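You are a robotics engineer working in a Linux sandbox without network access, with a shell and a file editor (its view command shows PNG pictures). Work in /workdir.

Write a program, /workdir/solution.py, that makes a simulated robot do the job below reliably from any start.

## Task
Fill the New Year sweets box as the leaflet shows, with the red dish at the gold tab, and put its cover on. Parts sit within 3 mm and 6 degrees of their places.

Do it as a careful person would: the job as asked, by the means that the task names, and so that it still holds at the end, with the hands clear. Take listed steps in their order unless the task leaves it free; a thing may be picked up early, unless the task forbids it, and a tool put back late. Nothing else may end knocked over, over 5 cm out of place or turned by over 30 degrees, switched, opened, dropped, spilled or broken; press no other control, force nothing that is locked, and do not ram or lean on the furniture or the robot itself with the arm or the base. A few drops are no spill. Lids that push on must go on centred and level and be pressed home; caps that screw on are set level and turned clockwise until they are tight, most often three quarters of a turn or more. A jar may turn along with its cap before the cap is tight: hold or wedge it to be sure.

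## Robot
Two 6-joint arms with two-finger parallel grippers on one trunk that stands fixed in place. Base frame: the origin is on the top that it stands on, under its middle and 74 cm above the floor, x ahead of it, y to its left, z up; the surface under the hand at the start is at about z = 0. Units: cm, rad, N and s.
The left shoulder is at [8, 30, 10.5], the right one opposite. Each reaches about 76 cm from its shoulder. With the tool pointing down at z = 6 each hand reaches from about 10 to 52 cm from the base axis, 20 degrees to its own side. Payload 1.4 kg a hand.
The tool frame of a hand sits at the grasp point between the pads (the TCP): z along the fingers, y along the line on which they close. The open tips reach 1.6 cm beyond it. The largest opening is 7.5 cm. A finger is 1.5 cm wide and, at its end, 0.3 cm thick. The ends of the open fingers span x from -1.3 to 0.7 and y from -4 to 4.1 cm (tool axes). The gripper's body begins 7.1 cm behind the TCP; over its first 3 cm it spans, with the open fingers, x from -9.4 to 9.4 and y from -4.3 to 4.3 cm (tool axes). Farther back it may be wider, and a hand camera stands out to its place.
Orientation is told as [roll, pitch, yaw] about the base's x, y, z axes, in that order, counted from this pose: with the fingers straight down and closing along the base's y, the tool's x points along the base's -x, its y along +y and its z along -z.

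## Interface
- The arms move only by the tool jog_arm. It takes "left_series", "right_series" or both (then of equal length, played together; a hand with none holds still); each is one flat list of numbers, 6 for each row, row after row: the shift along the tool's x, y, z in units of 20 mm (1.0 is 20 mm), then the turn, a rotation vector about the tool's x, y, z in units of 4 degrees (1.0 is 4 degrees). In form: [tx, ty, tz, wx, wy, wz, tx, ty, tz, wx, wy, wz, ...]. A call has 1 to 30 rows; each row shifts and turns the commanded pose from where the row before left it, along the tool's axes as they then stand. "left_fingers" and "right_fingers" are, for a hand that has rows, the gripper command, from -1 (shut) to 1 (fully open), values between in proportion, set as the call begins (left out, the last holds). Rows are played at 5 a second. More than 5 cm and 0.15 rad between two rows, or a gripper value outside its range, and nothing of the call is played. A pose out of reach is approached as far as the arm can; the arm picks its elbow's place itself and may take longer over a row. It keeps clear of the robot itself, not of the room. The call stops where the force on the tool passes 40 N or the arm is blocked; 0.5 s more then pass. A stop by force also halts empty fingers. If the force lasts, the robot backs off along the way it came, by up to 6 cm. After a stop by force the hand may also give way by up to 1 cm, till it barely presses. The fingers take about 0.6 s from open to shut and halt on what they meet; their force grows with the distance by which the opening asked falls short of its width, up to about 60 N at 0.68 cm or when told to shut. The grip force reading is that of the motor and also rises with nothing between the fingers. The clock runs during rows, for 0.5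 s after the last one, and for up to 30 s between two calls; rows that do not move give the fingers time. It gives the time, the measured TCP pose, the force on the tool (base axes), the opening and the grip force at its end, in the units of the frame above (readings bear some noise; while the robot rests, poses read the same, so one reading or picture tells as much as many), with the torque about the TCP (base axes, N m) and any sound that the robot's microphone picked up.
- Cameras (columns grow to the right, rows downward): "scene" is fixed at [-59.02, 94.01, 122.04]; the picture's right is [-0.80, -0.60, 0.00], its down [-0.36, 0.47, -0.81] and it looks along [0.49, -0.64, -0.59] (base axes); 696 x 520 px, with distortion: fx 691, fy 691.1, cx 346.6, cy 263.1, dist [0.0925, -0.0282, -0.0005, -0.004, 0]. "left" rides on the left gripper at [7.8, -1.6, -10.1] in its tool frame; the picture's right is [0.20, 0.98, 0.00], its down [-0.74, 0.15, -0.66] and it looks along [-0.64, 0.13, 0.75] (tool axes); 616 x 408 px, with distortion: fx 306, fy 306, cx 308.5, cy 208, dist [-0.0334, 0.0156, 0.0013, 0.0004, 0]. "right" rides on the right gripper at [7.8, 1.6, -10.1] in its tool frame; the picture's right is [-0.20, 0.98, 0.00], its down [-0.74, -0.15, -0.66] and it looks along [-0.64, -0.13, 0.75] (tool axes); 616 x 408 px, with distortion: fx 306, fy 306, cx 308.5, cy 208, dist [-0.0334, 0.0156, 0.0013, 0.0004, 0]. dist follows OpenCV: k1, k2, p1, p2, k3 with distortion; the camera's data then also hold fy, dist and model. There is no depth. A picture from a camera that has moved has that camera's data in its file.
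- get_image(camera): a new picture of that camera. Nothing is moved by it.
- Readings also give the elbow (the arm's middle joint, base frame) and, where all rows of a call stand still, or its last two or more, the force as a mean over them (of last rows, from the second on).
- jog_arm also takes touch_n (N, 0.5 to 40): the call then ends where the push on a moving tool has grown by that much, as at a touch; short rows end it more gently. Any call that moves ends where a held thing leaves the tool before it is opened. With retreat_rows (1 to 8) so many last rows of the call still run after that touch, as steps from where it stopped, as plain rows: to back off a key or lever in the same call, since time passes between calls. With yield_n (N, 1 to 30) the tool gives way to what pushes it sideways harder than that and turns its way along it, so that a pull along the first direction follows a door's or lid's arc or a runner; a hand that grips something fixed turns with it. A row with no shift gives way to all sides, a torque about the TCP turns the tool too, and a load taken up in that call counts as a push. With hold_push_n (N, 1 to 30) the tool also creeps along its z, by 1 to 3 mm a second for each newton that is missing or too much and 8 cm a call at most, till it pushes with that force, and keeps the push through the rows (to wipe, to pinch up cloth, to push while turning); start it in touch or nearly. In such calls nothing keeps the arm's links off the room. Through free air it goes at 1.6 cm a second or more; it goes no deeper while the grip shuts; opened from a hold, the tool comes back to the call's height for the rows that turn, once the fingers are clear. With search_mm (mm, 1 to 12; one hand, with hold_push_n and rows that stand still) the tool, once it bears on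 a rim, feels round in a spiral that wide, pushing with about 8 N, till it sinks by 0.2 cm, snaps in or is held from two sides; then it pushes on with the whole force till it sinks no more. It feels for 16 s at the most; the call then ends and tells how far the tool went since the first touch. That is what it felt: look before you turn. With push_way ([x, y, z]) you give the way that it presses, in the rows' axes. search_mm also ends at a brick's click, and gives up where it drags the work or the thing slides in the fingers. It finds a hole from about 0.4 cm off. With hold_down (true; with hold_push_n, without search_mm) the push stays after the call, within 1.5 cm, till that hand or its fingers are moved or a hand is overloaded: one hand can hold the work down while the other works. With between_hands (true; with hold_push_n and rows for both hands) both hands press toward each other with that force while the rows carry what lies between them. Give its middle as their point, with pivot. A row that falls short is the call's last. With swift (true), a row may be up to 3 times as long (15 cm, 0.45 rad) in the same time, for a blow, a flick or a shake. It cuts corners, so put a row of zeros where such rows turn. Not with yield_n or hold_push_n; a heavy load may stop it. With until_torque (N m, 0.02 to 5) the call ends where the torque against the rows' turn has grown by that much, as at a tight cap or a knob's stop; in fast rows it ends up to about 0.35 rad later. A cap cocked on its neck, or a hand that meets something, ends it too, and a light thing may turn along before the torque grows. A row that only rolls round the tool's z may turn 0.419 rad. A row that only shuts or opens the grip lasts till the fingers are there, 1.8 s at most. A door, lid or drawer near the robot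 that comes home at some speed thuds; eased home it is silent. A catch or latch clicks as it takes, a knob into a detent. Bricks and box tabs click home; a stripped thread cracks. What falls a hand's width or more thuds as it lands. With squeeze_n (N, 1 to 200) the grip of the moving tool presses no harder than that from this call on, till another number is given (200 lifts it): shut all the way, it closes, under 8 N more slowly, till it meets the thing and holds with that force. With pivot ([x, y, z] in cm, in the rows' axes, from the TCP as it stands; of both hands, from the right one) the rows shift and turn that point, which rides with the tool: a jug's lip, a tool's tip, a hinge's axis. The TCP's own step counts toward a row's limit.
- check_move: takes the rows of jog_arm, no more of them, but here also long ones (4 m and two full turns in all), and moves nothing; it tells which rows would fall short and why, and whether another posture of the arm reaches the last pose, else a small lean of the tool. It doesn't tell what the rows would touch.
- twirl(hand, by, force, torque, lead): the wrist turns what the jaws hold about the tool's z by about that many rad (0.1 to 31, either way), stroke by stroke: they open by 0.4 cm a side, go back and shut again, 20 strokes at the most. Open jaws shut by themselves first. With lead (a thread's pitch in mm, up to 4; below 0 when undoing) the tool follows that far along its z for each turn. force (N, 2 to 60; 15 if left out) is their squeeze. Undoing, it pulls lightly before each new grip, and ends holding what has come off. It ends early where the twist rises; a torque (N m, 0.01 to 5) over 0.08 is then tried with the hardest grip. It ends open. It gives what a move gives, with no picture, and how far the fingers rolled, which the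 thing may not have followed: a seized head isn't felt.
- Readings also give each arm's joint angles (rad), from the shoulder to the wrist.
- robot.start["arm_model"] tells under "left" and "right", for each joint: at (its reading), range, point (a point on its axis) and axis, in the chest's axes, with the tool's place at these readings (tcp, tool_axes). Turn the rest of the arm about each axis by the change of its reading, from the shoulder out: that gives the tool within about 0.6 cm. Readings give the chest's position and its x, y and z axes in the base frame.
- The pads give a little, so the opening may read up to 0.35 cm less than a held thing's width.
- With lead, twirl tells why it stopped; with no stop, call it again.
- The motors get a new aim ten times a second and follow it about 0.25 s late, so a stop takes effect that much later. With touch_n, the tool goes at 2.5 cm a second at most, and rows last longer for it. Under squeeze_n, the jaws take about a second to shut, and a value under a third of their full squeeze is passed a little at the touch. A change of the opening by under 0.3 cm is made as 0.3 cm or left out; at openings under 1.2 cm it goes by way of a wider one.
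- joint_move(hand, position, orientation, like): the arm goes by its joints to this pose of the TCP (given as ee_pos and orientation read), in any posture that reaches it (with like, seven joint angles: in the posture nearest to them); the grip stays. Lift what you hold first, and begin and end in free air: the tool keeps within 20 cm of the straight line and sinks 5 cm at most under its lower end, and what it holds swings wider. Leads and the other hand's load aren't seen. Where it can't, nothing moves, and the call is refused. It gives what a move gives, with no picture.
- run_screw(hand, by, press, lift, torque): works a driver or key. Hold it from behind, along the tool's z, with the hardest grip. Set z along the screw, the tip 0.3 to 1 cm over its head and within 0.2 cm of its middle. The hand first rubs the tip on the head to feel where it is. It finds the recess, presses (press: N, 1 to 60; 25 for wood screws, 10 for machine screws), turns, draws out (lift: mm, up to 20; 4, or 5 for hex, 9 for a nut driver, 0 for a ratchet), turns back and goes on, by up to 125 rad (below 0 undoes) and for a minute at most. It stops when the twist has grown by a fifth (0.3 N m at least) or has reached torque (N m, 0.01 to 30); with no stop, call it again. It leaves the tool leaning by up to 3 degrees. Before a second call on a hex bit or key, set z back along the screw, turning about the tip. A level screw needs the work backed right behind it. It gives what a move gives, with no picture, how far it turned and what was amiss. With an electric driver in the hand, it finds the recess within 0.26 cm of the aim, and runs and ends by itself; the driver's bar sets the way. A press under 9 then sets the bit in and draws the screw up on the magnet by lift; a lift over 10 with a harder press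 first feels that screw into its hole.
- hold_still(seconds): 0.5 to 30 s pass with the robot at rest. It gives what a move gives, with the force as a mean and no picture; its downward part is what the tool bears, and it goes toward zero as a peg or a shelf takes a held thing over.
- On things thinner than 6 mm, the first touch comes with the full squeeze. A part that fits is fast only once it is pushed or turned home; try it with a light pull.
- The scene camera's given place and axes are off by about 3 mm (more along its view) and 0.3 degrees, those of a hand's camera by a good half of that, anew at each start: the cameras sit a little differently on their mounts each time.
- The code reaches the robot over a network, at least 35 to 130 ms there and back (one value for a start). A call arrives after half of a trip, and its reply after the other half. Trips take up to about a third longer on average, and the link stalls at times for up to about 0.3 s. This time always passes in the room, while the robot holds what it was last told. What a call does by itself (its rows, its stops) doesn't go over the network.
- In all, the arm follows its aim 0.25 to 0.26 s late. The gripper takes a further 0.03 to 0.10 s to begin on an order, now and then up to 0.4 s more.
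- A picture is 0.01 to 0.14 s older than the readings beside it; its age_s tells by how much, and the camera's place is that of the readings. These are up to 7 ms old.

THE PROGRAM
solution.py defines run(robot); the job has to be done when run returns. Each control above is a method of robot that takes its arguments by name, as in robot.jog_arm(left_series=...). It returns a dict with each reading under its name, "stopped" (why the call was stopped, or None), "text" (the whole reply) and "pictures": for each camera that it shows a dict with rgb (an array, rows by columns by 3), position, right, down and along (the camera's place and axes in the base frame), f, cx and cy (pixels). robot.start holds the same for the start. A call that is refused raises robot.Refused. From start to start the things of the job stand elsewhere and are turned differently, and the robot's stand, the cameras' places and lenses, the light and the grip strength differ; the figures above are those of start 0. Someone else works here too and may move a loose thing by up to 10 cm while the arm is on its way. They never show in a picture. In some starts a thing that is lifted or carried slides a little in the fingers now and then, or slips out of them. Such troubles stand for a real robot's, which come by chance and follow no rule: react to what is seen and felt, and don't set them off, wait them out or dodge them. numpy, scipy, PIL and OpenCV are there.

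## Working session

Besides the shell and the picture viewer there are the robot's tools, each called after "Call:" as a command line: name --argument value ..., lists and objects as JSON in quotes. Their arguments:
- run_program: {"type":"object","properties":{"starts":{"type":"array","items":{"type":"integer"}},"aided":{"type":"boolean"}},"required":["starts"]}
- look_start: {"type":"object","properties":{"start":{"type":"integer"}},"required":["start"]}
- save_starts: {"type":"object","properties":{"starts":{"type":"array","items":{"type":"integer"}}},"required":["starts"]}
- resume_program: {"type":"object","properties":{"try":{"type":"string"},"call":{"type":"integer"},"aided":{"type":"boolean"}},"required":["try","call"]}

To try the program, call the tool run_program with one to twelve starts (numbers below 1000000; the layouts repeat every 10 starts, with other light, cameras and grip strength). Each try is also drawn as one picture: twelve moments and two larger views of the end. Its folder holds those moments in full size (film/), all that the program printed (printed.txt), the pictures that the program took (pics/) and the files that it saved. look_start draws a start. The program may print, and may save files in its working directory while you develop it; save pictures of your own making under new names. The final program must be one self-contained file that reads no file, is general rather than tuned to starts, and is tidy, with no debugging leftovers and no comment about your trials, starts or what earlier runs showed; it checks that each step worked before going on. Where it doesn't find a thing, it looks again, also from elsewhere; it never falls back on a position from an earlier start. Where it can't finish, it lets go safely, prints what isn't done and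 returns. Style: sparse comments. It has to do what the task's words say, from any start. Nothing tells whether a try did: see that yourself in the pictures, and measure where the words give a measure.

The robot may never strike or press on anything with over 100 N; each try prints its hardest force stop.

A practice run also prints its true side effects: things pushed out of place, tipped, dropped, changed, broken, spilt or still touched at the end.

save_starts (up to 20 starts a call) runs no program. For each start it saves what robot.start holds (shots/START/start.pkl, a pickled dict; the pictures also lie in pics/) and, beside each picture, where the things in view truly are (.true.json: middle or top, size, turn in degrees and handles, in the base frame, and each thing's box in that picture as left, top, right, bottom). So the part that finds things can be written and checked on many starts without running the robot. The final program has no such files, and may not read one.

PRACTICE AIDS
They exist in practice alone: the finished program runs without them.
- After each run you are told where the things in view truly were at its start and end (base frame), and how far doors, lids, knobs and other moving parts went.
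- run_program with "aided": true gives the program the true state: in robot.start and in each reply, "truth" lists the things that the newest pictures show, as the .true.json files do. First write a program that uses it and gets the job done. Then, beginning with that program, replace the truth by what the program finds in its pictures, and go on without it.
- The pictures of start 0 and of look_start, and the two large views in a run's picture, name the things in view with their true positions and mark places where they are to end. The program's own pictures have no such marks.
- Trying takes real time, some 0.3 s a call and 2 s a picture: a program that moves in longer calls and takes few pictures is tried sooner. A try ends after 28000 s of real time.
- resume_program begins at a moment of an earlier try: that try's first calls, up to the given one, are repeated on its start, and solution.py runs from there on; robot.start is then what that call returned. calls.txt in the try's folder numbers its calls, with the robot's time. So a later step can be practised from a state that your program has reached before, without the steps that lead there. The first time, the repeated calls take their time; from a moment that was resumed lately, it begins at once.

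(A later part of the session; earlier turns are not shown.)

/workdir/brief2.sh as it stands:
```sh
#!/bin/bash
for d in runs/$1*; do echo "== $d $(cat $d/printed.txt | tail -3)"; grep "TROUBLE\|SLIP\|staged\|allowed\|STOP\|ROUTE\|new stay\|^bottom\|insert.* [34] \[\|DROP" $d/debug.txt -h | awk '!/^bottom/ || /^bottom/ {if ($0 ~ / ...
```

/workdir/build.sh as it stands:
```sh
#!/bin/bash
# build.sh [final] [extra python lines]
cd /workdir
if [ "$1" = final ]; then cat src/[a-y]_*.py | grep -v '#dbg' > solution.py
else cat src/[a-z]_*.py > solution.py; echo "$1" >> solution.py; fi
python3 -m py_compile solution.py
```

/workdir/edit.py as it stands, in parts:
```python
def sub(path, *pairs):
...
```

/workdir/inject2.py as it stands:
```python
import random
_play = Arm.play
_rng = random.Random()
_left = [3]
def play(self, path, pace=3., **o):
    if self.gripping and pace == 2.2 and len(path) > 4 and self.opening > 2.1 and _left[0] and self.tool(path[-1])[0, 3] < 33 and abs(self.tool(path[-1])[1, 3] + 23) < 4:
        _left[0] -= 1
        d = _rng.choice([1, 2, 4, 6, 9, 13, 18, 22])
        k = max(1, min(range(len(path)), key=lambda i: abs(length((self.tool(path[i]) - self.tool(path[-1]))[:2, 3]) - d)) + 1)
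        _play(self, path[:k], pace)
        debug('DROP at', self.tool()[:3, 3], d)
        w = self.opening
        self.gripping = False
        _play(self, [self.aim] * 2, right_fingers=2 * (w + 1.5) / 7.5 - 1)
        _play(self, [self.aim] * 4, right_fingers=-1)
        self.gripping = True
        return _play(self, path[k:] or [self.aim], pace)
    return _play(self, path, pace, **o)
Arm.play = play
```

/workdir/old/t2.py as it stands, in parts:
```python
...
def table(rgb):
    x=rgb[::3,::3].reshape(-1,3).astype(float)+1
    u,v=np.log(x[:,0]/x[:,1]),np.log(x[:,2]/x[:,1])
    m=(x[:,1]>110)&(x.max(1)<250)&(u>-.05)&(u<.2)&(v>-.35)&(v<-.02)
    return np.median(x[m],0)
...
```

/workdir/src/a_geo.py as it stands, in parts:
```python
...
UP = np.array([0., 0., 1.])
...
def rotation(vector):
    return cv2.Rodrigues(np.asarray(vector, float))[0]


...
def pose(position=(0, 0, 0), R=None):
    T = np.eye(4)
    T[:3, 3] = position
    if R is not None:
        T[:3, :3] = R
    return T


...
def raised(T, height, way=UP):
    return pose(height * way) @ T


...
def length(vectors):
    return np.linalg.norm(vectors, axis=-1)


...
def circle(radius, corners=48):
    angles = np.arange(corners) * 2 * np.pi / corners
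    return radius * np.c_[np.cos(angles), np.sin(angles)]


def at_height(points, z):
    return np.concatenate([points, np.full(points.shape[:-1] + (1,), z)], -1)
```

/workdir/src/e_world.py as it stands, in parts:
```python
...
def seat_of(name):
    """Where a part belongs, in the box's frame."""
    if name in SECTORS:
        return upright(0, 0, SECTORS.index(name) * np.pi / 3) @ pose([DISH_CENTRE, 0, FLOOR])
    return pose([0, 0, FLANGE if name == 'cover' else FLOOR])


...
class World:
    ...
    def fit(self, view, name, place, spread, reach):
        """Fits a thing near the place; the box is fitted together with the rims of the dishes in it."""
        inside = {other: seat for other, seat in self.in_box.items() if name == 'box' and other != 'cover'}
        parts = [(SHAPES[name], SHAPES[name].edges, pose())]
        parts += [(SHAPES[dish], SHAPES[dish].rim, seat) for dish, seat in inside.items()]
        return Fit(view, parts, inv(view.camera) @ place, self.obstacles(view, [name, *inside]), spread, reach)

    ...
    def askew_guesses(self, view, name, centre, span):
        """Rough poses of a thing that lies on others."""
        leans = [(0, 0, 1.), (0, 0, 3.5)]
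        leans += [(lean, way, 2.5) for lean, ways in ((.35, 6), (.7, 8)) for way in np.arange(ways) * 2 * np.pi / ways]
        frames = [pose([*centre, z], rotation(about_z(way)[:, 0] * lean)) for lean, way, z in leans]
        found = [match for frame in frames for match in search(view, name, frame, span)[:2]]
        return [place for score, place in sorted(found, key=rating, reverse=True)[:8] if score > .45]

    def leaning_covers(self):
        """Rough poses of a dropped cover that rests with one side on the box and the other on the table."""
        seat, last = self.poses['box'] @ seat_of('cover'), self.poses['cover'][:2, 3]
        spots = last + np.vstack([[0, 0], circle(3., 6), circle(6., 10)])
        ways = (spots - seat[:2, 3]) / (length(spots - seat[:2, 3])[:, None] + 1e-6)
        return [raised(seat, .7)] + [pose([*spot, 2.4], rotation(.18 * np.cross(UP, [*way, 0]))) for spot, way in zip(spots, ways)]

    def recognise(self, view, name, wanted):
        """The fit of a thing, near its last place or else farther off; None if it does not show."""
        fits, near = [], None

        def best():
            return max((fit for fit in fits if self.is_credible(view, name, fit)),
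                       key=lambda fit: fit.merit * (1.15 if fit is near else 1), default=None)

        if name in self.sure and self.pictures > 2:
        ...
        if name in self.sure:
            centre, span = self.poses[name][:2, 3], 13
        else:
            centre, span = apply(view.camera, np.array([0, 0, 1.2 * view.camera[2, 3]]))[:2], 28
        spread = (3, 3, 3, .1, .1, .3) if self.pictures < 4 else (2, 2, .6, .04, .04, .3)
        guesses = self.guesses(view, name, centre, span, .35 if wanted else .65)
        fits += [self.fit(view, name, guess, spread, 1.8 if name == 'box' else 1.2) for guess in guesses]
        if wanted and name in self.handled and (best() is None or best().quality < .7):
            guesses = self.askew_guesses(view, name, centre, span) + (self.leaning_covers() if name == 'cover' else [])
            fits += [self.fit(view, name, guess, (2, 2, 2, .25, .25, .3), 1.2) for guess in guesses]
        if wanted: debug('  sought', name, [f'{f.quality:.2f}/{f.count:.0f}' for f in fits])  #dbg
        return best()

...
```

```bash
cd /workdir && python3 - <<'E'
from edit import sub
sub('e_world.py',
 (('    def leaning_covers(self):','    def recognise('), '''    def dropped_covers(self):
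        """Rough poses of a cover that lies on the box's rim, or with one side on the box and the other on the table."""
        seat, last = self.poses['box'] @ seat_of('cover'), self.poses['cover'][:2, 3]
        spots = last + np.vstack([[0, 0], circle(3., 6), circle(6., 10)])
        ways = at_height(spots - seat[:2, 3], 0)
        leans = .18 * np.cross(UP, ways) / (length(ways)[:, None] + 1e-6)
        return [seat, raised(seat, .7)], [pose([*spot, 2.4], rotation(lean)) for spot, lean in zip(spots, leans)]

'''),
 ('''            guesses = self.askew_guesses(view, name, centre, span) + (self.leaning_covers() if name == 'cover' else [])
            fits += [self.fit(view, name, guess, (2, 2, 2, .25, .25, .3), 1.2) for guess in guesses]
''','''            flat, leaning = self.dropped_covers() if name == 'cover' else ([], [])
            leaning += self.askew_guesses(view, name, centre, span)
            fits += [self.fit(view, name, guess, (1, 1, 1, .1, .1, .1), 1.2) for guess in flat]
            fits += [self.fit(view, name, guess, (2, 2, 2, .25, .25, .3), 1.2) for guess in leaning]
'''))
E
cat edit.py; sed -n '/def dropped_covers/,/return best()/p' src/e_world.py; ./build.sh "$(cat inject2.py)"; grep -n '.\{126,\}' src/[a-y]*.py | grep -v '#dbg'
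```

```text
def sub(path, *pairs):
    path='/workdir/src/'+path
    s=open(path).read()
    for a,b in pairs:
        if isinstance(a,tuple):
            assert s.count(a[0])==1,(path,a[0],s.count(a[0]))
            i=s.index(a[0]);j=s.index(a[1],i) if a[1] else len(s)
            s=s[:i]+b+s[j:]
        else:
            assert s.count(a)==1,(path,a,s.count(a))
            s=s.replace(a,b)
    open(path,'w').write(s)
    def dropped_covers(self):
        """Rough poses of a cover that lies on the box's rim, or with one side on the box and the other on the table."""
        seat, last = self.poses['box'] @ seat_of('cover'), self.poses['cover'][:2, 3]
        spots = last + np.vstack([[0, 0], circle(3., 6), circle(6., 10)])
        ways = at_height(spots - seat[:2, 3], 0)
        leans = .18 * np.cross(UP, ways) / (length(ways)[:, None] + 1e-6)
        return [seat, raised(seat, .7)], [pose([*spot, 2.4], rotation(lean)) for spot, lean in zip(spots, leans)]

    def recognise(self, view, name, wanted):
        """The fit of a thing, near its last place or else farther off; None if it does not show."""
        fits, near = [], None

        def best():
            return max((fit for fit in fits if self.is_credible(view, name, fit)),
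                       key=lambda fit: fit.merit * (1.15 if fit is near else 1), default=None)

        if name in self.sure and self.pictures > 2:
            spread = (1, 1, .4, .03, .03, .15) if name in self.stays or name == 'box' else (.7, .7, .7, .1, .1, .1)
            near = self.fit(view, name, self.poses[name], spread, .7)
            fits.append(near)
            seat = self.poses['box'] @ seat_of(name) if name in self.handled else None
            if seat is not None and length((self.poses[name] - seat)[:2, 3]) < 6:
                seated = self.fit(view, name, seat, (.4, .4, .03, .003, .003, .03), .5 if name == 'cover' else .3)
                debug('  as seated', name, f'{seated.quality:.2f}/{seated.count:.0f}', f'{fits[0].quality:.2f}/{fits[0].count:.0f}')  #dbg
                if seated.merit > .75 * near.merit and self.is_credible(view, name, seated, .45, 30):
                    return seated
            if near.quality > .6 and near.count > 30:
                return near
        elif name != 'box' and self.pictures < 3:
            return None
        if name in self.sure:
            centre, span = self.poses[name][:2, 3], 13
        else:
            centre, span = apply(view.camera, np.array([0, 0, 1.2 * view.camera[2, 3]]))[:2], 28
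        spread = (3, 3, 3, .1, .1, .3) if self.pictures < 4 else (2, 2, .6, .04, .04, .3)
        guesses = self.guesses(view, name, centre, span, .35 if wanted else .65)
        fits += [self.fit(view, name, guess, spread, 1.8 if name == 'box' else 1.2) for guess in guesses]
        if wanted and name in self.handled and (best() is None or best().quality < .7):
            flat, leaning = self.dropped_covers() if name == 'cover' else ([], [])
            leaning += self.askew_guesses(view, name, centre, span)
            fits += [self.fit(view, name, guess, (1, 1, 1, .1, .1, .1), 1.2) for guess in flat]
            fits += [self.fit(view, name, guess, (2, 2, 2, .25, .25, .3), 1.2) for guess in leaning]
        if wanted: debug('  sought', name, [f'{f.quality:.2f}/{f.count:.0f}' for f in fits])  #dbg
        return best()
```

Call:
run_program --starts '[20011,20022,20033,20044,20055,20066,20077,20088]'

```text
start 20011: the program ran to its end; ended at 1051 s after 804 calls; force stops 0; side effects: none; picture: runs/037_start20011/film.png
truly, at the start (base frame, cm): lacquer sweets box middle [26.9, -24.2, 1.5], turned -92.0 degrees; ginger dish middle [30.6, -61.7, 1.6], turned -86.0 degrees; lotus seed dish middle [45.1, -50.0, 1.6], turned -109.0 degrees; coconut dish middle [20.7, -46.0, 1.6], turned -95.0 degrees; melon seed dish middle [48.2, -69.8, 1.6], turned 66.0 degrees; kumquat dish middle [14.1, -59.9, 1.6], turned 5.0 degrees; winter melon dish middle [31.1, -45.8, 1.6], turned -91.0 degrees; peanut dish middle [48.8, -4.1, 2.5], turned -74.0 degrees; sweets box cover middle [42.0, 17.3, 4.2], turned -6.0 degrees
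truly, at the end (base frame, cm): lacquer sweets box middle [26.9, -24.2, 1.5], turned -92.0 degrees; ginger dish middle [19.7, -24.0, 2.6], turned 89.0 degrees; lotus seed dish middle [23.5, -31.4, 2.6], turned 149.0 degrees; coconut dish middle [31.7, -31.4, 2.6], turned -152.0 degrees; melon seed dish middle [36.1, -24.5, 2.6], turned -92.0 degrees; kumquat dish middle [32.1, -17.2, 2.6], turned -31.0 degrees; winter melon dish middle [23.9, -17.1, 2.6], turned 29.0 degrees; peanut dish middle [27.9, -24.3, 3.5], turned -84.0 degrees; sweets box cover middle [27.9, -24.2, 5.2], turned -102.0 degrees; leaflet middle [65.9, -26.4, 13.3], turned -92.0 degrees; folded pink t-shirt middle [25.3, 90.7, 5.2], turned -90.0 degrees; folded white t-shirt middle [26.0, 90.7, 3.1], turned -89.0 degrees; folded blue t-shirt middle [24.7, 91.3, 1.0], turned -91.0 degrees
Trying the red part again: it has slipped out of the fingers.
Trying the cover part again: it has slipped out of the fingers.
Trying the cover part again: the cover part is not to be found.
Trying the cover part again: it has slipped out of the fingers.
Trying the cover part again: it has slipped out of the fingers.
Trying the cover part again: it has slipped out of the fingers.
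Trying the cover part again: the cover part is not to be found.

start 20022: the program ran to its end; ended at 756 s after 567 calls; force stops 0; side effects: none; picture: runs/037_start20022/film.png
truly, at the start (base frame, cm): lacquer sweets box middle [26.2, -24.2, 1.5], turned -90.0 degrees; ginger dish middle [28.9, -62.8, 1.6], turned 76.0 degrees; lotus seed dish middle [51.2, -55.6, 1.6], turned -16.0 degrees; coconut dish middle [7.1, -50.7, 1.6], turned -115.0 degrees; melon seed dish middle [55.6, -70.9, 1.6], turned -70.0 degrees; kumquat dish middle [7.1, -65.7, 1.6], turned -98.0 degrees; winter melon dish middle [35.3, -45.7, 1.6], turned -80.0 degrees; peanut dish middle [48.9, -14.8, 2.5], turned -88.0 degrees; sweets box cover middle [35.3, 10.8, 4.2], turned 175.0 degrees
truly, at the end (base frame, cm): lacquer sweets box middle [26.2, -24.2, 1.5], turned -90.0 degrees; ginger dish middle [18.8, -24.4, 2.6], turned 91.0 degrees; lotus seed dish middle [23.0, -31.5, 2.6], turned 151.0 degrees; coconut dish middle [31.3, -31.4, 2.6], turned -149.0 degrees; melon seed dish middle [35.4, -24.2, 2.6], turned -89.0 degrees; kumquat dish middle [31.2, -17.1, 2.6], turned -29.0 degrees; winter melon dish middle [22.9, -17.1, 2.6], turned 30.0 degrees; peanut dish middle [27.0, -24.3, 3.5], turned -86.0 degrees; sweets box cover middle [27.0, -24.3, 5.2], turned 156.0 degrees; leaflet middle [65.9, -25.0, 13.3], turned -90.0 degrees; folded pink t-shirt middle [25.3, 90.7, 5.2], turned -90.0 degrees; folded white t-shirt middle [26.0, 90.7, 3.1], turned -89.0 degrees; folded blue t-shirt middle [24.7, 91.3, 1.0], turned -91.0 degrees
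Trying the yellow part again: it has slipped out of the fingers.
Trying the cover part again: it has slipped out of the fingers.
Trying the cover part again: it has slipped out of the fingers.
Trying the cover part again: it has slipped out of the fingers.

start 20033: the program ran to its end; ended at 691 s after 515 calls; force stops 0; side effects: none; picture: runs/037_start20033/film.png
truly, at the start (base frame, cm): lacquer sweets box middle [29.1, -21.5, 1.5], turned -88.0 degrees; ginger dish middle [31.1, -72.0, 1.6], turned 84.0 degrees; lotus seed dish middle [45.9, -47.5, 1.6], turned -104.0 degrees; coconut dish middle [10.6, -46.8, 1.6], turned 34.0 degrees; melon seed dish middle [60.5, -60.1, 1.6], turned 11.0 degrees; kumquat dish middle [8.1, -65.8, 1.6], turned 144.0 degrees; winter melon dish middle [31.4, -52.1, 1.6], turned -83.0 degrees; peanut dish middle [49.9, -10.9, 2.5], turned -87.0 degrees; sweets box cover middle [36.0, 12.7, 4.2], turned 72.0 degrees; leaflet middle [65.7, -26.6, 13.3], turned -90.0 degrees
truly, at the end (base frame, cm): lacquer sweets box middle [29.1, -21.5, 1.5], turned -88.0 degrees; ginger dish middle [21.7, -21.9, 2.6], turned 92.0 degrees; lotus seed dish middle [26.1, -28.8, 2.6], turned 153.0 degrees; coconut dish middle [34.4, -28.5, 2.6], turned -148.0 degrees; melon seed dish middle [38.3, -21.3, 2.6], turned -88.0 degrees; kumquat dish middle [33.8, -14.3, 2.6], turned -28.0 degrees; winter melon dish middle [25.5, -14.4, 2.6], turned 32.0 degrees; peanut dish middle [30.0, -21.5, 3.5], turned -90.0 degrees; sweets box cover middle [29.9, -21.6, 5.2], turned 77.0 degrees; leaflet middle [65.7, -26.6, 13.3], turned -90.0 degrees; folded pink t-shirt middle [25.3, 90.7, 5.2], turned -90.0 degrees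; folded white t-shirt middle [26.0, 90.7, 3.1], turned -89.0 degrees; folded blue t-shirt middle [24.7, 91.3, 1.0], turned -91.0 degrees
Trying the cover part again: it has slipped out of the fingers.
Trying the cover part again: it has slipped out of the fingers.
Trying the cover part again: it has slipped out of the fingers.

start 20044: the program ran to its end; ended at 706 s after 539 calls; force stops 0; side effects: none; picture: runs/037_start20044/film.png
truly, at the start (base frame, cm): lacquer sweets box middle [29.7, -23.9, 1.5], turned -178.0 degrees; ginger dish middle [30.3, -64.0, 1.6], turned -89.0 degrees; lotus seed dish middle [46.0, -49.6, 1.6], turned -109.0 degrees; coconut dish middle [17.8, -52.4, 1.6], turned 11.0 degrees; melon seed dish middle [50.6, -64.3, 1.6], turned -156.0 degrees; kumquat dish middle [14.7, -64.8, 1.6], turned -152.0 degrees; winter melon dish middle [34.5, -50.7, 1.6], turned -88.0 degrees; peanut dish middle [50.3, -14.0, 2.5], turned -86.0 degrees; sweets box cover middle [39.3, 10.4, 4.2], turned -71.0 degrees
truly, at the end (base frame, cm): lacquer sweets box middle [29.7, -23.9, 1.5], turned -178.0 degrees; ginger dish middle [29.4, -16.6, 2.6], turned 2.0 degrees; lotus seed dish middle [22.4, -21.1, 2.6], turned 62.0 degrees; coconut dish middle [22.6, -29.3, 2.6], turned 122.0 degrees; melon seed dish middle [30.0, -33.2, 2.6], turned -178.0 degrees; kumquat dish middle [36.9, -28.7, 2.6], turned -117.0 degrees; winter melon dish middle [36.6, -20.4, 2.6], turned -58.0 degrees; peanut dish middle [29.6, -24.9, 3.5], turned -93.0 degrees; sweets box cover middle [29.7, -24.9, 5.2], turned -81.0 degrees; leaflet middle [66.2, -28.8, 13.3], turned -90.0 degrees; folded pink t-shirt middle [25.3, 90.7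, 5.2], turned -90.0 degrees; folded white t-shirt middle [26.0, 90.7, 3.1], turned -89.0 degrees; folded blue t-shirt middle [24.7, 91.3, 1.0], turned -91.0 degrees
Trying the red part again: it has slipped out of the fingers.
Trying the green part again: it is not in sight.
Trying the cover part again: it has slipped out of the fingers.
Trying the cover part again: the fingers did not shut on it.
Trying the cover part again: it has slipped out of the fingers.
Trying the cover part again: it has slipped out of the fingers.

start 20055: the program ran to its end; ended at 455 s after 343 calls; force stops 0; side effects: none; picture: runs/037_start20055/film.png
truly, at the start (base frame, cm): lacquer sweets box middle [29.1, -25.0, 1.5], turned -86.0 degrees; ginger dish middle [29.8, -63.4, 1.6], turned -84.0 degrees; lotus seed dish middle [42.2, -48.6, 1.6], turned -86.0 degrees; coconut dish middle [20.0, -47.0, 1.6], turned -87.0 degrees; melon seed dish middle [47.3, -72.9, 1.6], turned 23.0 degrees; kumquat dish middle [15.4, -62.9, 1.6], turned -131.0 degrees; winter melon dish middle [30.2, -47.2, 1.6], turned -92.0 degrees; peanut dish middle [50.0, -18.0, 2.5], turned -92.0 degrees; sweets box cover middle [36.3, 12.1, 4.2], turned -67.0 degrees
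truly, at the end (base frame, cm): lacquer sweets box middle [26.6, -18.2, 1.5], turned -84.0 degrees; ginger dish middle [19.2, -19.1, 2.6], turned 96.0 degrees; lotus seed dish middle [24.2, -25.7, 2.6], turned 156.0 degrees; coconut dish middle [32.4, -25.0, 2.6], turned -144.0 degrees; melon seed dish middle [35.8, -17.4, 2.6], turned -84.0 degrees; kumquat dish middle [30.9, -10.7, 2.6], turned -24.0 degrees; winter melon dish middle [22.6, -11.5, 2.6], turned 36.0 degrees; peanut dish middle [27.5, -18.3, 3.5], turned -84.0 degrees; sweets box cover middle [27.6, -18.3, 5.2], turned -93.0 degrees; leaflet middle [65.7, -27.8, 13.3], turned -90.0 degrees; folded pink t-shirt middle [25.3, 90.7, 5.2], turned -90.0 degrees

start 20066: the program ran to its end; ended at 971 s after 710 calls; force stops 0; side effects: none; picture: runs/037_start20066/film.png
truly, at the start (base frame, cm): lacquer sweets box middle [27.9, -20.6, 1.5], turned -84.0 degrees; ginger dish middle [26.9, -67.1, 1.6], turned 134.0 degrees; lotus seed dish middle [44.9, -49.2, 1.6], turned 70.0 degrees; coconut dish middle [10.6, -47.2, 1.6], turned 38.0 degrees; melon seed dish middle [57.7, -63.8, 1.6], turned -33.0 degrees; kumquat dish middle [6.2, -61.8, 1.6], turned -177.0 degrees; winter melon dish middle [31.8, -52.0, 1.6], turned -89.0 degrees; peanut dish middle [49.5, -12.2, 2.5], turned -82.0 degrees; sweets box cover middle [38.4, 16.2, 4.2], turned 102.0 degrees
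truly, at the end (base frame, cm): lacquer sweets box middle [27.8, -20.6, 1.5], turned -84.0 degrees; ginger dish middle [20.4, -21.4, 2.6], turned 97.0 degrees; lotus seed dish middle [25.4, -28.0, 2.6], turned 156.0 degrees; coconut dish middle [33.6, -27.1, 2.6], turned -143.0 degrees; melon seed dish middle [37.0, -19.5, 2.6], turned -83.0 degrees; kumquat dish middle [32.0, -12.9, 2.6], turned -23.0 degrees; winter melon dish middle [23.7, -13.9, 2.6], turned 37.0 degrees; peanut dish middle [28.7, -20.4, 3.5], turned -87.0 degrees; sweets box cover middle [28.6, -20.5, 5.2], turned 34.0 degrees; leaflet middle [65.9, -23.3, 13.3], turned -91.0 degrees; folded pink t-shirt middle [25.3, 90.7, 5.2], turned -90.0 degrees; folded white t-shirt middle [26.0, 90.7, 3.1], turned -89.0 degrees; folded blue t-shirt middle [24.7, 91.3, 1.0], turned -91.0 degrees
Trying the cover part again: it has slipped out of the fingers.
Trying the cover part again: the cover part is not to be found.
Trying the cover part again: it has slipped out of the fingers.
Trying the cover part again: it has slipped out of the fingers.

start 20077: the program ran to its end; ended at 800 s after 562 calls; force stops 0; side effects: none; picture: runs/037_start20077/film.png
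truly, at the start (base frame, cm): lacquer sweets box middle [30.3, -24.3, 1.5], turned -91.0 degrees; ginger dish middle [22.9, -74.8, 1.6], turned -14.0 degrees; lotus seed dish middle [45.2, -47.2, 1.6], turned -91.0 degrees; coconut dish middle [20.3, -46.0, 1.6], turned -99.0 degrees; melon seed dish middle [41.5, -64.5, 1.6], turned -88.0 degrees; kumquat dish middle [11.4, -60.4, 1.6], turned -19.0 degrees; winter melon dish middle [31.0, -50.1, 1.6], turned -91.0 degrees; peanut dish middle [50.3, -12.8, 2.5], turned -93.0 degrees; sweets box cover middle [38.3, 9.4, 4.2], turned -82.0 degrees
truly, at the end (base frame, cm): lacquer sweets box middle [30.3, -24.3, 1.5], turned -91.0 degrees; ginger dish middle [23.0, -24.1, 2.6], turned 89.0 degrees; lotus seed dish middle [26.8, -31.4, 2.6], turned 149.0 degrees; coconut dish middle [35.2, -31.6, 2.6], turned -151.0 degrees; melon seed dish middle [39.4, -24.5, 2.6], turned -90.0 degrees; kumquat dish middle [35.5, -17.4, 2.6], turned -31.0 degrees; winter melon dish middle [27.3, -17.2, 2.6], turned 29.0 degrees; peanut dish middle [31.1, -24.4, 3.5], turned -99.0 degrees; sweets box cover middle [31.2, -24.5, 5.2], turned -115.0 degrees; leaflet middle [66.0, -23.6, 13.3], turned -90.0 degrees; folded pink t-shirt middle [25.3, 90.7, 5.2], turned -90.0 degrees; folded white t-shirt middle [26.0, 90.7, 3.1], turned -89.0 degrees; folded blue t-shirt middle [24.7, 91.3, 1.0], turned -91.0 degrees
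Trying the cover part again: it has slipped out of the fingers.
Trying the cover part again: it has slipped out of the fingers.
Trying the cover part again: it has slipped out of the fingers.
Trying the cover part again: it has slipped out of the fingers.
Trying the cover part again: it has slipped out of the fingers.

start 20088: the program ran to its end; ended at 800 s after 584 calls; force stops 0; side effects: none; picture: runs/037_start20088/film.png
truly, at the start (base frame, cm): lacquer sweets box middle [26.1, -22.7, 1.5], turned 179.0 degrees; ginger dish middle [28.9, -63.1, 1.6], turned -75.0 degrees; lotus seed dish middle [48.7, -45.9, 1.6], turned 72.0 degrees; coconut dish middle [15.6, -48.3, 1.6], turned -98.0 degrees; melon seed dish middle [44.2, -65.6, 1.6], turned 77.0 degrees; kumquat dish middle [11.2, -67.9, 1.6], turned 42.0 degrees; winter melon dish middle [30.7, -45.6, 1.6], turned -68.0 degrees; peanut dish middle [49.5, -14.1, 2.5], turned -92.0 degrees; sweets box cover middle [41.9, 15.9, 4.2], turned -117.0 degrees; leaflet middle [65.7, -26.3, 13.3], turned -90.0 degrees
truly, at the end (base frame, cm): lacquer sweets box middle [25.8, -22.5, 1.5], turned 179.0 degrees; ginger dish middle [25.9, -15.1, 2.6], turned -2.0 degrees; lotus seed dish middle [18.7, -19.2, 2.6], turned 59.0 degrees; coconut dish middle [18.5, -27.5, 2.6], turned 119.0 degrees; melon seed dish middle [25.6, -31.8, 2.6], turned 180.0 degrees; kumquat dish middle [32.8, -27.9, 2.6], turned -122.0 degrees; winter melon dish middle [32.9, -19.4, 2.6], turned -60.0 degrees; peanut dish middle [25.7, -23.5, 3.5], turned -96.0 degrees; sweets box cover middle [25.6, -23.4, 5.2], turned -167.0 degrees; leaflet middle [65.7, -26.3, 13.3], turned -90.0 degrees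; folded pink t-shirt middle [25.3, 90.7, 5.2], turned -90.0 degrees; folded white t-shirt middle [26.0, 90.7, 3.1], turned -89.0 degrees; folded blue t-shirt middle [24.7, 91.3, 1.0], turned -91.0 degrees
Trying the cover part again: it has slipped out of the fingers.
Trying the cover part again: it has slipped out of the fingers.
Trying the cover part again: it has slipped out of the fingers.
```

```bash
cd /workdir && ./brief2.sh 037 | grep -v staged | cut -c1-160 | head -120; cat check2.py
```

```text
== runs/037_start20011 Trying the cover part again: it has slipped out of the fingers.
Trying the cover part again: it has slipped out of the fingers.
Trying the cover part again: the cover part is not to be found.
STOP stopped in row 9 (right hand): the held thing left the tool; the commanded pose is now the measured one [] [ 26.99 -60.79  10.74] 0.0
SLIPPED red it has slipped out of the fingers
  not allowed 5.85 [41.92 18.78  8.08] [ 27.48 -23.03   9.14]
  not allowed 6.14 [41.89 18.73  8.02] [ 27.42 -23.05   9.08]
DROP at [ 31.83 -15.8   17.64] 9
SLIPPED cover it has slipped out of the fingers
TROUBLE cover the cover part is not to be found
DROP at [ 30.69 -18.5   17.21] 6
SLIPPED cover it has slipped out of the fingers
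STOP stopped in row 8 (right hand): the held thing left the tool; the commanded pose is now the measured one [] [33.82  4.26 14.7 ] 0.0
SLIPPED cover it has slipped out of the fingers
DROP at [ 29.3  -20.91  17.46] 2
SLIPPED cover it has slipped out of the fingers
TROUBLE cover the cover part is not to be found
== runs/037_start20022 Trying the cover part again: it has slipped out of the fingers.
Trying the cover part again: it has slipped out of the fingers.
Trying the cover part again: it has slipped out of the fingers.
STOP stopped in row 9 (right hand): the held thing left the tool; the commanded pose is now the measured one [] [ 51.16 -71.87  10.62] 0.0
SLIPPED yellow it has slipped out of the fingers
DROP at [ 29.53 -20.24  17.01] 6
SLIPPED cover it has slipped out of the fingers
DROP at [ 27.51 -21.98  17.67] 4
SLIPPED cover it has slipped out of the fingers
  new stay cover 7.69
DROP at [ 28.48 -29.76  17.65] 6
SLIPPED cover it has slipped out of the fingers
== runs/037_start20033 Trying the cover part again: it has slipped out of the fingers.
Trying the cover part again: it has slipped out of the fingers.
Trying the cover part again: it has slipped out of the fingers.
bottom [-0.49  1.23  5.18] [ 0.43  0.19 -0.12]
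DROP at [35.96 -1.01 16.46] 22
SLIPPED cover it has slipped out of the fingers
DROP at [ 28.96 -21.41  17.46] 1
SLIPPED cover it has slipped out of the fingers
DROP at [ 31.51 -30.06  17.42] 9
SLIPPED cover it has slipped out of the fingers
== runs/037_start20044 Trying the cover part again: the fingers did not shut on it.
Trying the cover part again: it has slipped out of the fingers.
Trying the cover part again: it has slipped out of the fingers.
STOP stopped in row 7 (right hand): the held thing left the tool; the commanded pose is now the measured one [] [ 26.12 -63.55   9.64] 0.0
SLIPPED red it has slipped out of the fingers
TROUBLE green it is not in sight
  new stay green 9.42
DROP at [ 28.32 -24.62  17.2 ] 1
SLIPPED cover it has slipped out of the fingers
TROUBLE cover the fingers did not shut on it
DROP at [ 25.99 -45.42  17.51] 22
SLIPPED cover it has slipped out of the fingers
DROP at [ 28.66 -24.72  17.34] 1
SLIPPED cover it has slipped out of the fingers
== runs/037_start20055 
  new stay box 4.7
  new stay box 2.63
== runs/037_start20066 Trying the cover part again: the cover part is not to be found.
Trying the cover part again: it has slipped out of the fingers.
Trying the cover part again: it has slipped out of the fingers.
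bottom [0.98 0.16 3.77] [-0.01 -0.51 -0.26]
DROP at [34.35 -4.43 16.59] 18
SLIPPED cover it has slipped out of the fingers
TROUBLE cover the cover part is not to be found
DROP at [35.58 -4.44 16.35] 18
SLIPPED cover it has slipped out of the fingers
DROP at [34.79 -7.38 16.83] 13
SLIPPED cover it has slipped out of the fingers
== runs/037_start20077 Trying the cover part again: it has slipped out of the fingers.
Trying the cover part again: it has slipped out of the fingers.
Trying the cover part again: it has slipped out of the fingers.
  new stay pink 5.51
DROP at [ 36.26 -13.45  16.95] 13
SLIPPED cover it has slipped out of the fingers
DROP at [ 29.84 -25.4   17.59] 1
SLIPPED cover it has slipped out of the fingers
DROP at [ 31.01 -28.38  17.29] 4
SLIPPED cover it has slipped out of the fingers
STOP stopped in row 5 (right hand): the held thing left the tool; the commanded pose is now the measured one [] [ 30.19 -29.    14.7 ] 0.0
SLIPPED cover it has slipped out of the fingers
STOP stopped in row 9 (right hand): the held thing left the tool; the commanded pose is now the measured one [] [ 29.68 -28.59  18.72] 0.0
SLIPPED cover it has slipped out of the fingers
== runs/037_start20088 Trying the cover part again: it has slipped out of the fingers.
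Trying the cover part again: it has slipped out of the fingers.
Trying the cover part again: it has slipped out of the fingers.
DROP at [33.55 -2.   16.7 ] 22
SLIPPED cover it has slipped out of the fingers
DROP at [35.46 -9.76 16.35] 18
SLIPPED cover it has slipped out of the fingers
DROP at [35.34 -9.77 16.27] 18
SLIPPED cover it has slipped out of the fingers
"""rows: start, then x y yaw of box, six dishes (ginger, lotus, coconut, melon, kumquat, winter), x y of peanut and cover"""
import sys,numpy as np
for line in sys.stdin:
    s,*v=map(float,line.split());v=np.array(v)
    a=np.radians(v[2]-90);c=v[:2]-.9*np.array([np.cos(a),np.sin(a)]);out=[]
    for k in range(6):
        b=a+k*np.pi/3;p=v[3+3*k:6+3*k];out.append(f"{np.linalg.norm(p[:2]-c-8.25*np.array([np.cos(b),np.sin(b)]))*10:.1f}/{(p[2]+90-np.degrees(b)+180)%360-180:.0f}")
    print(int(s),*out,*[f"{np.linalg.norm(v[i:i+2]-c)*10:.1f}" for i in (21,23)])
```

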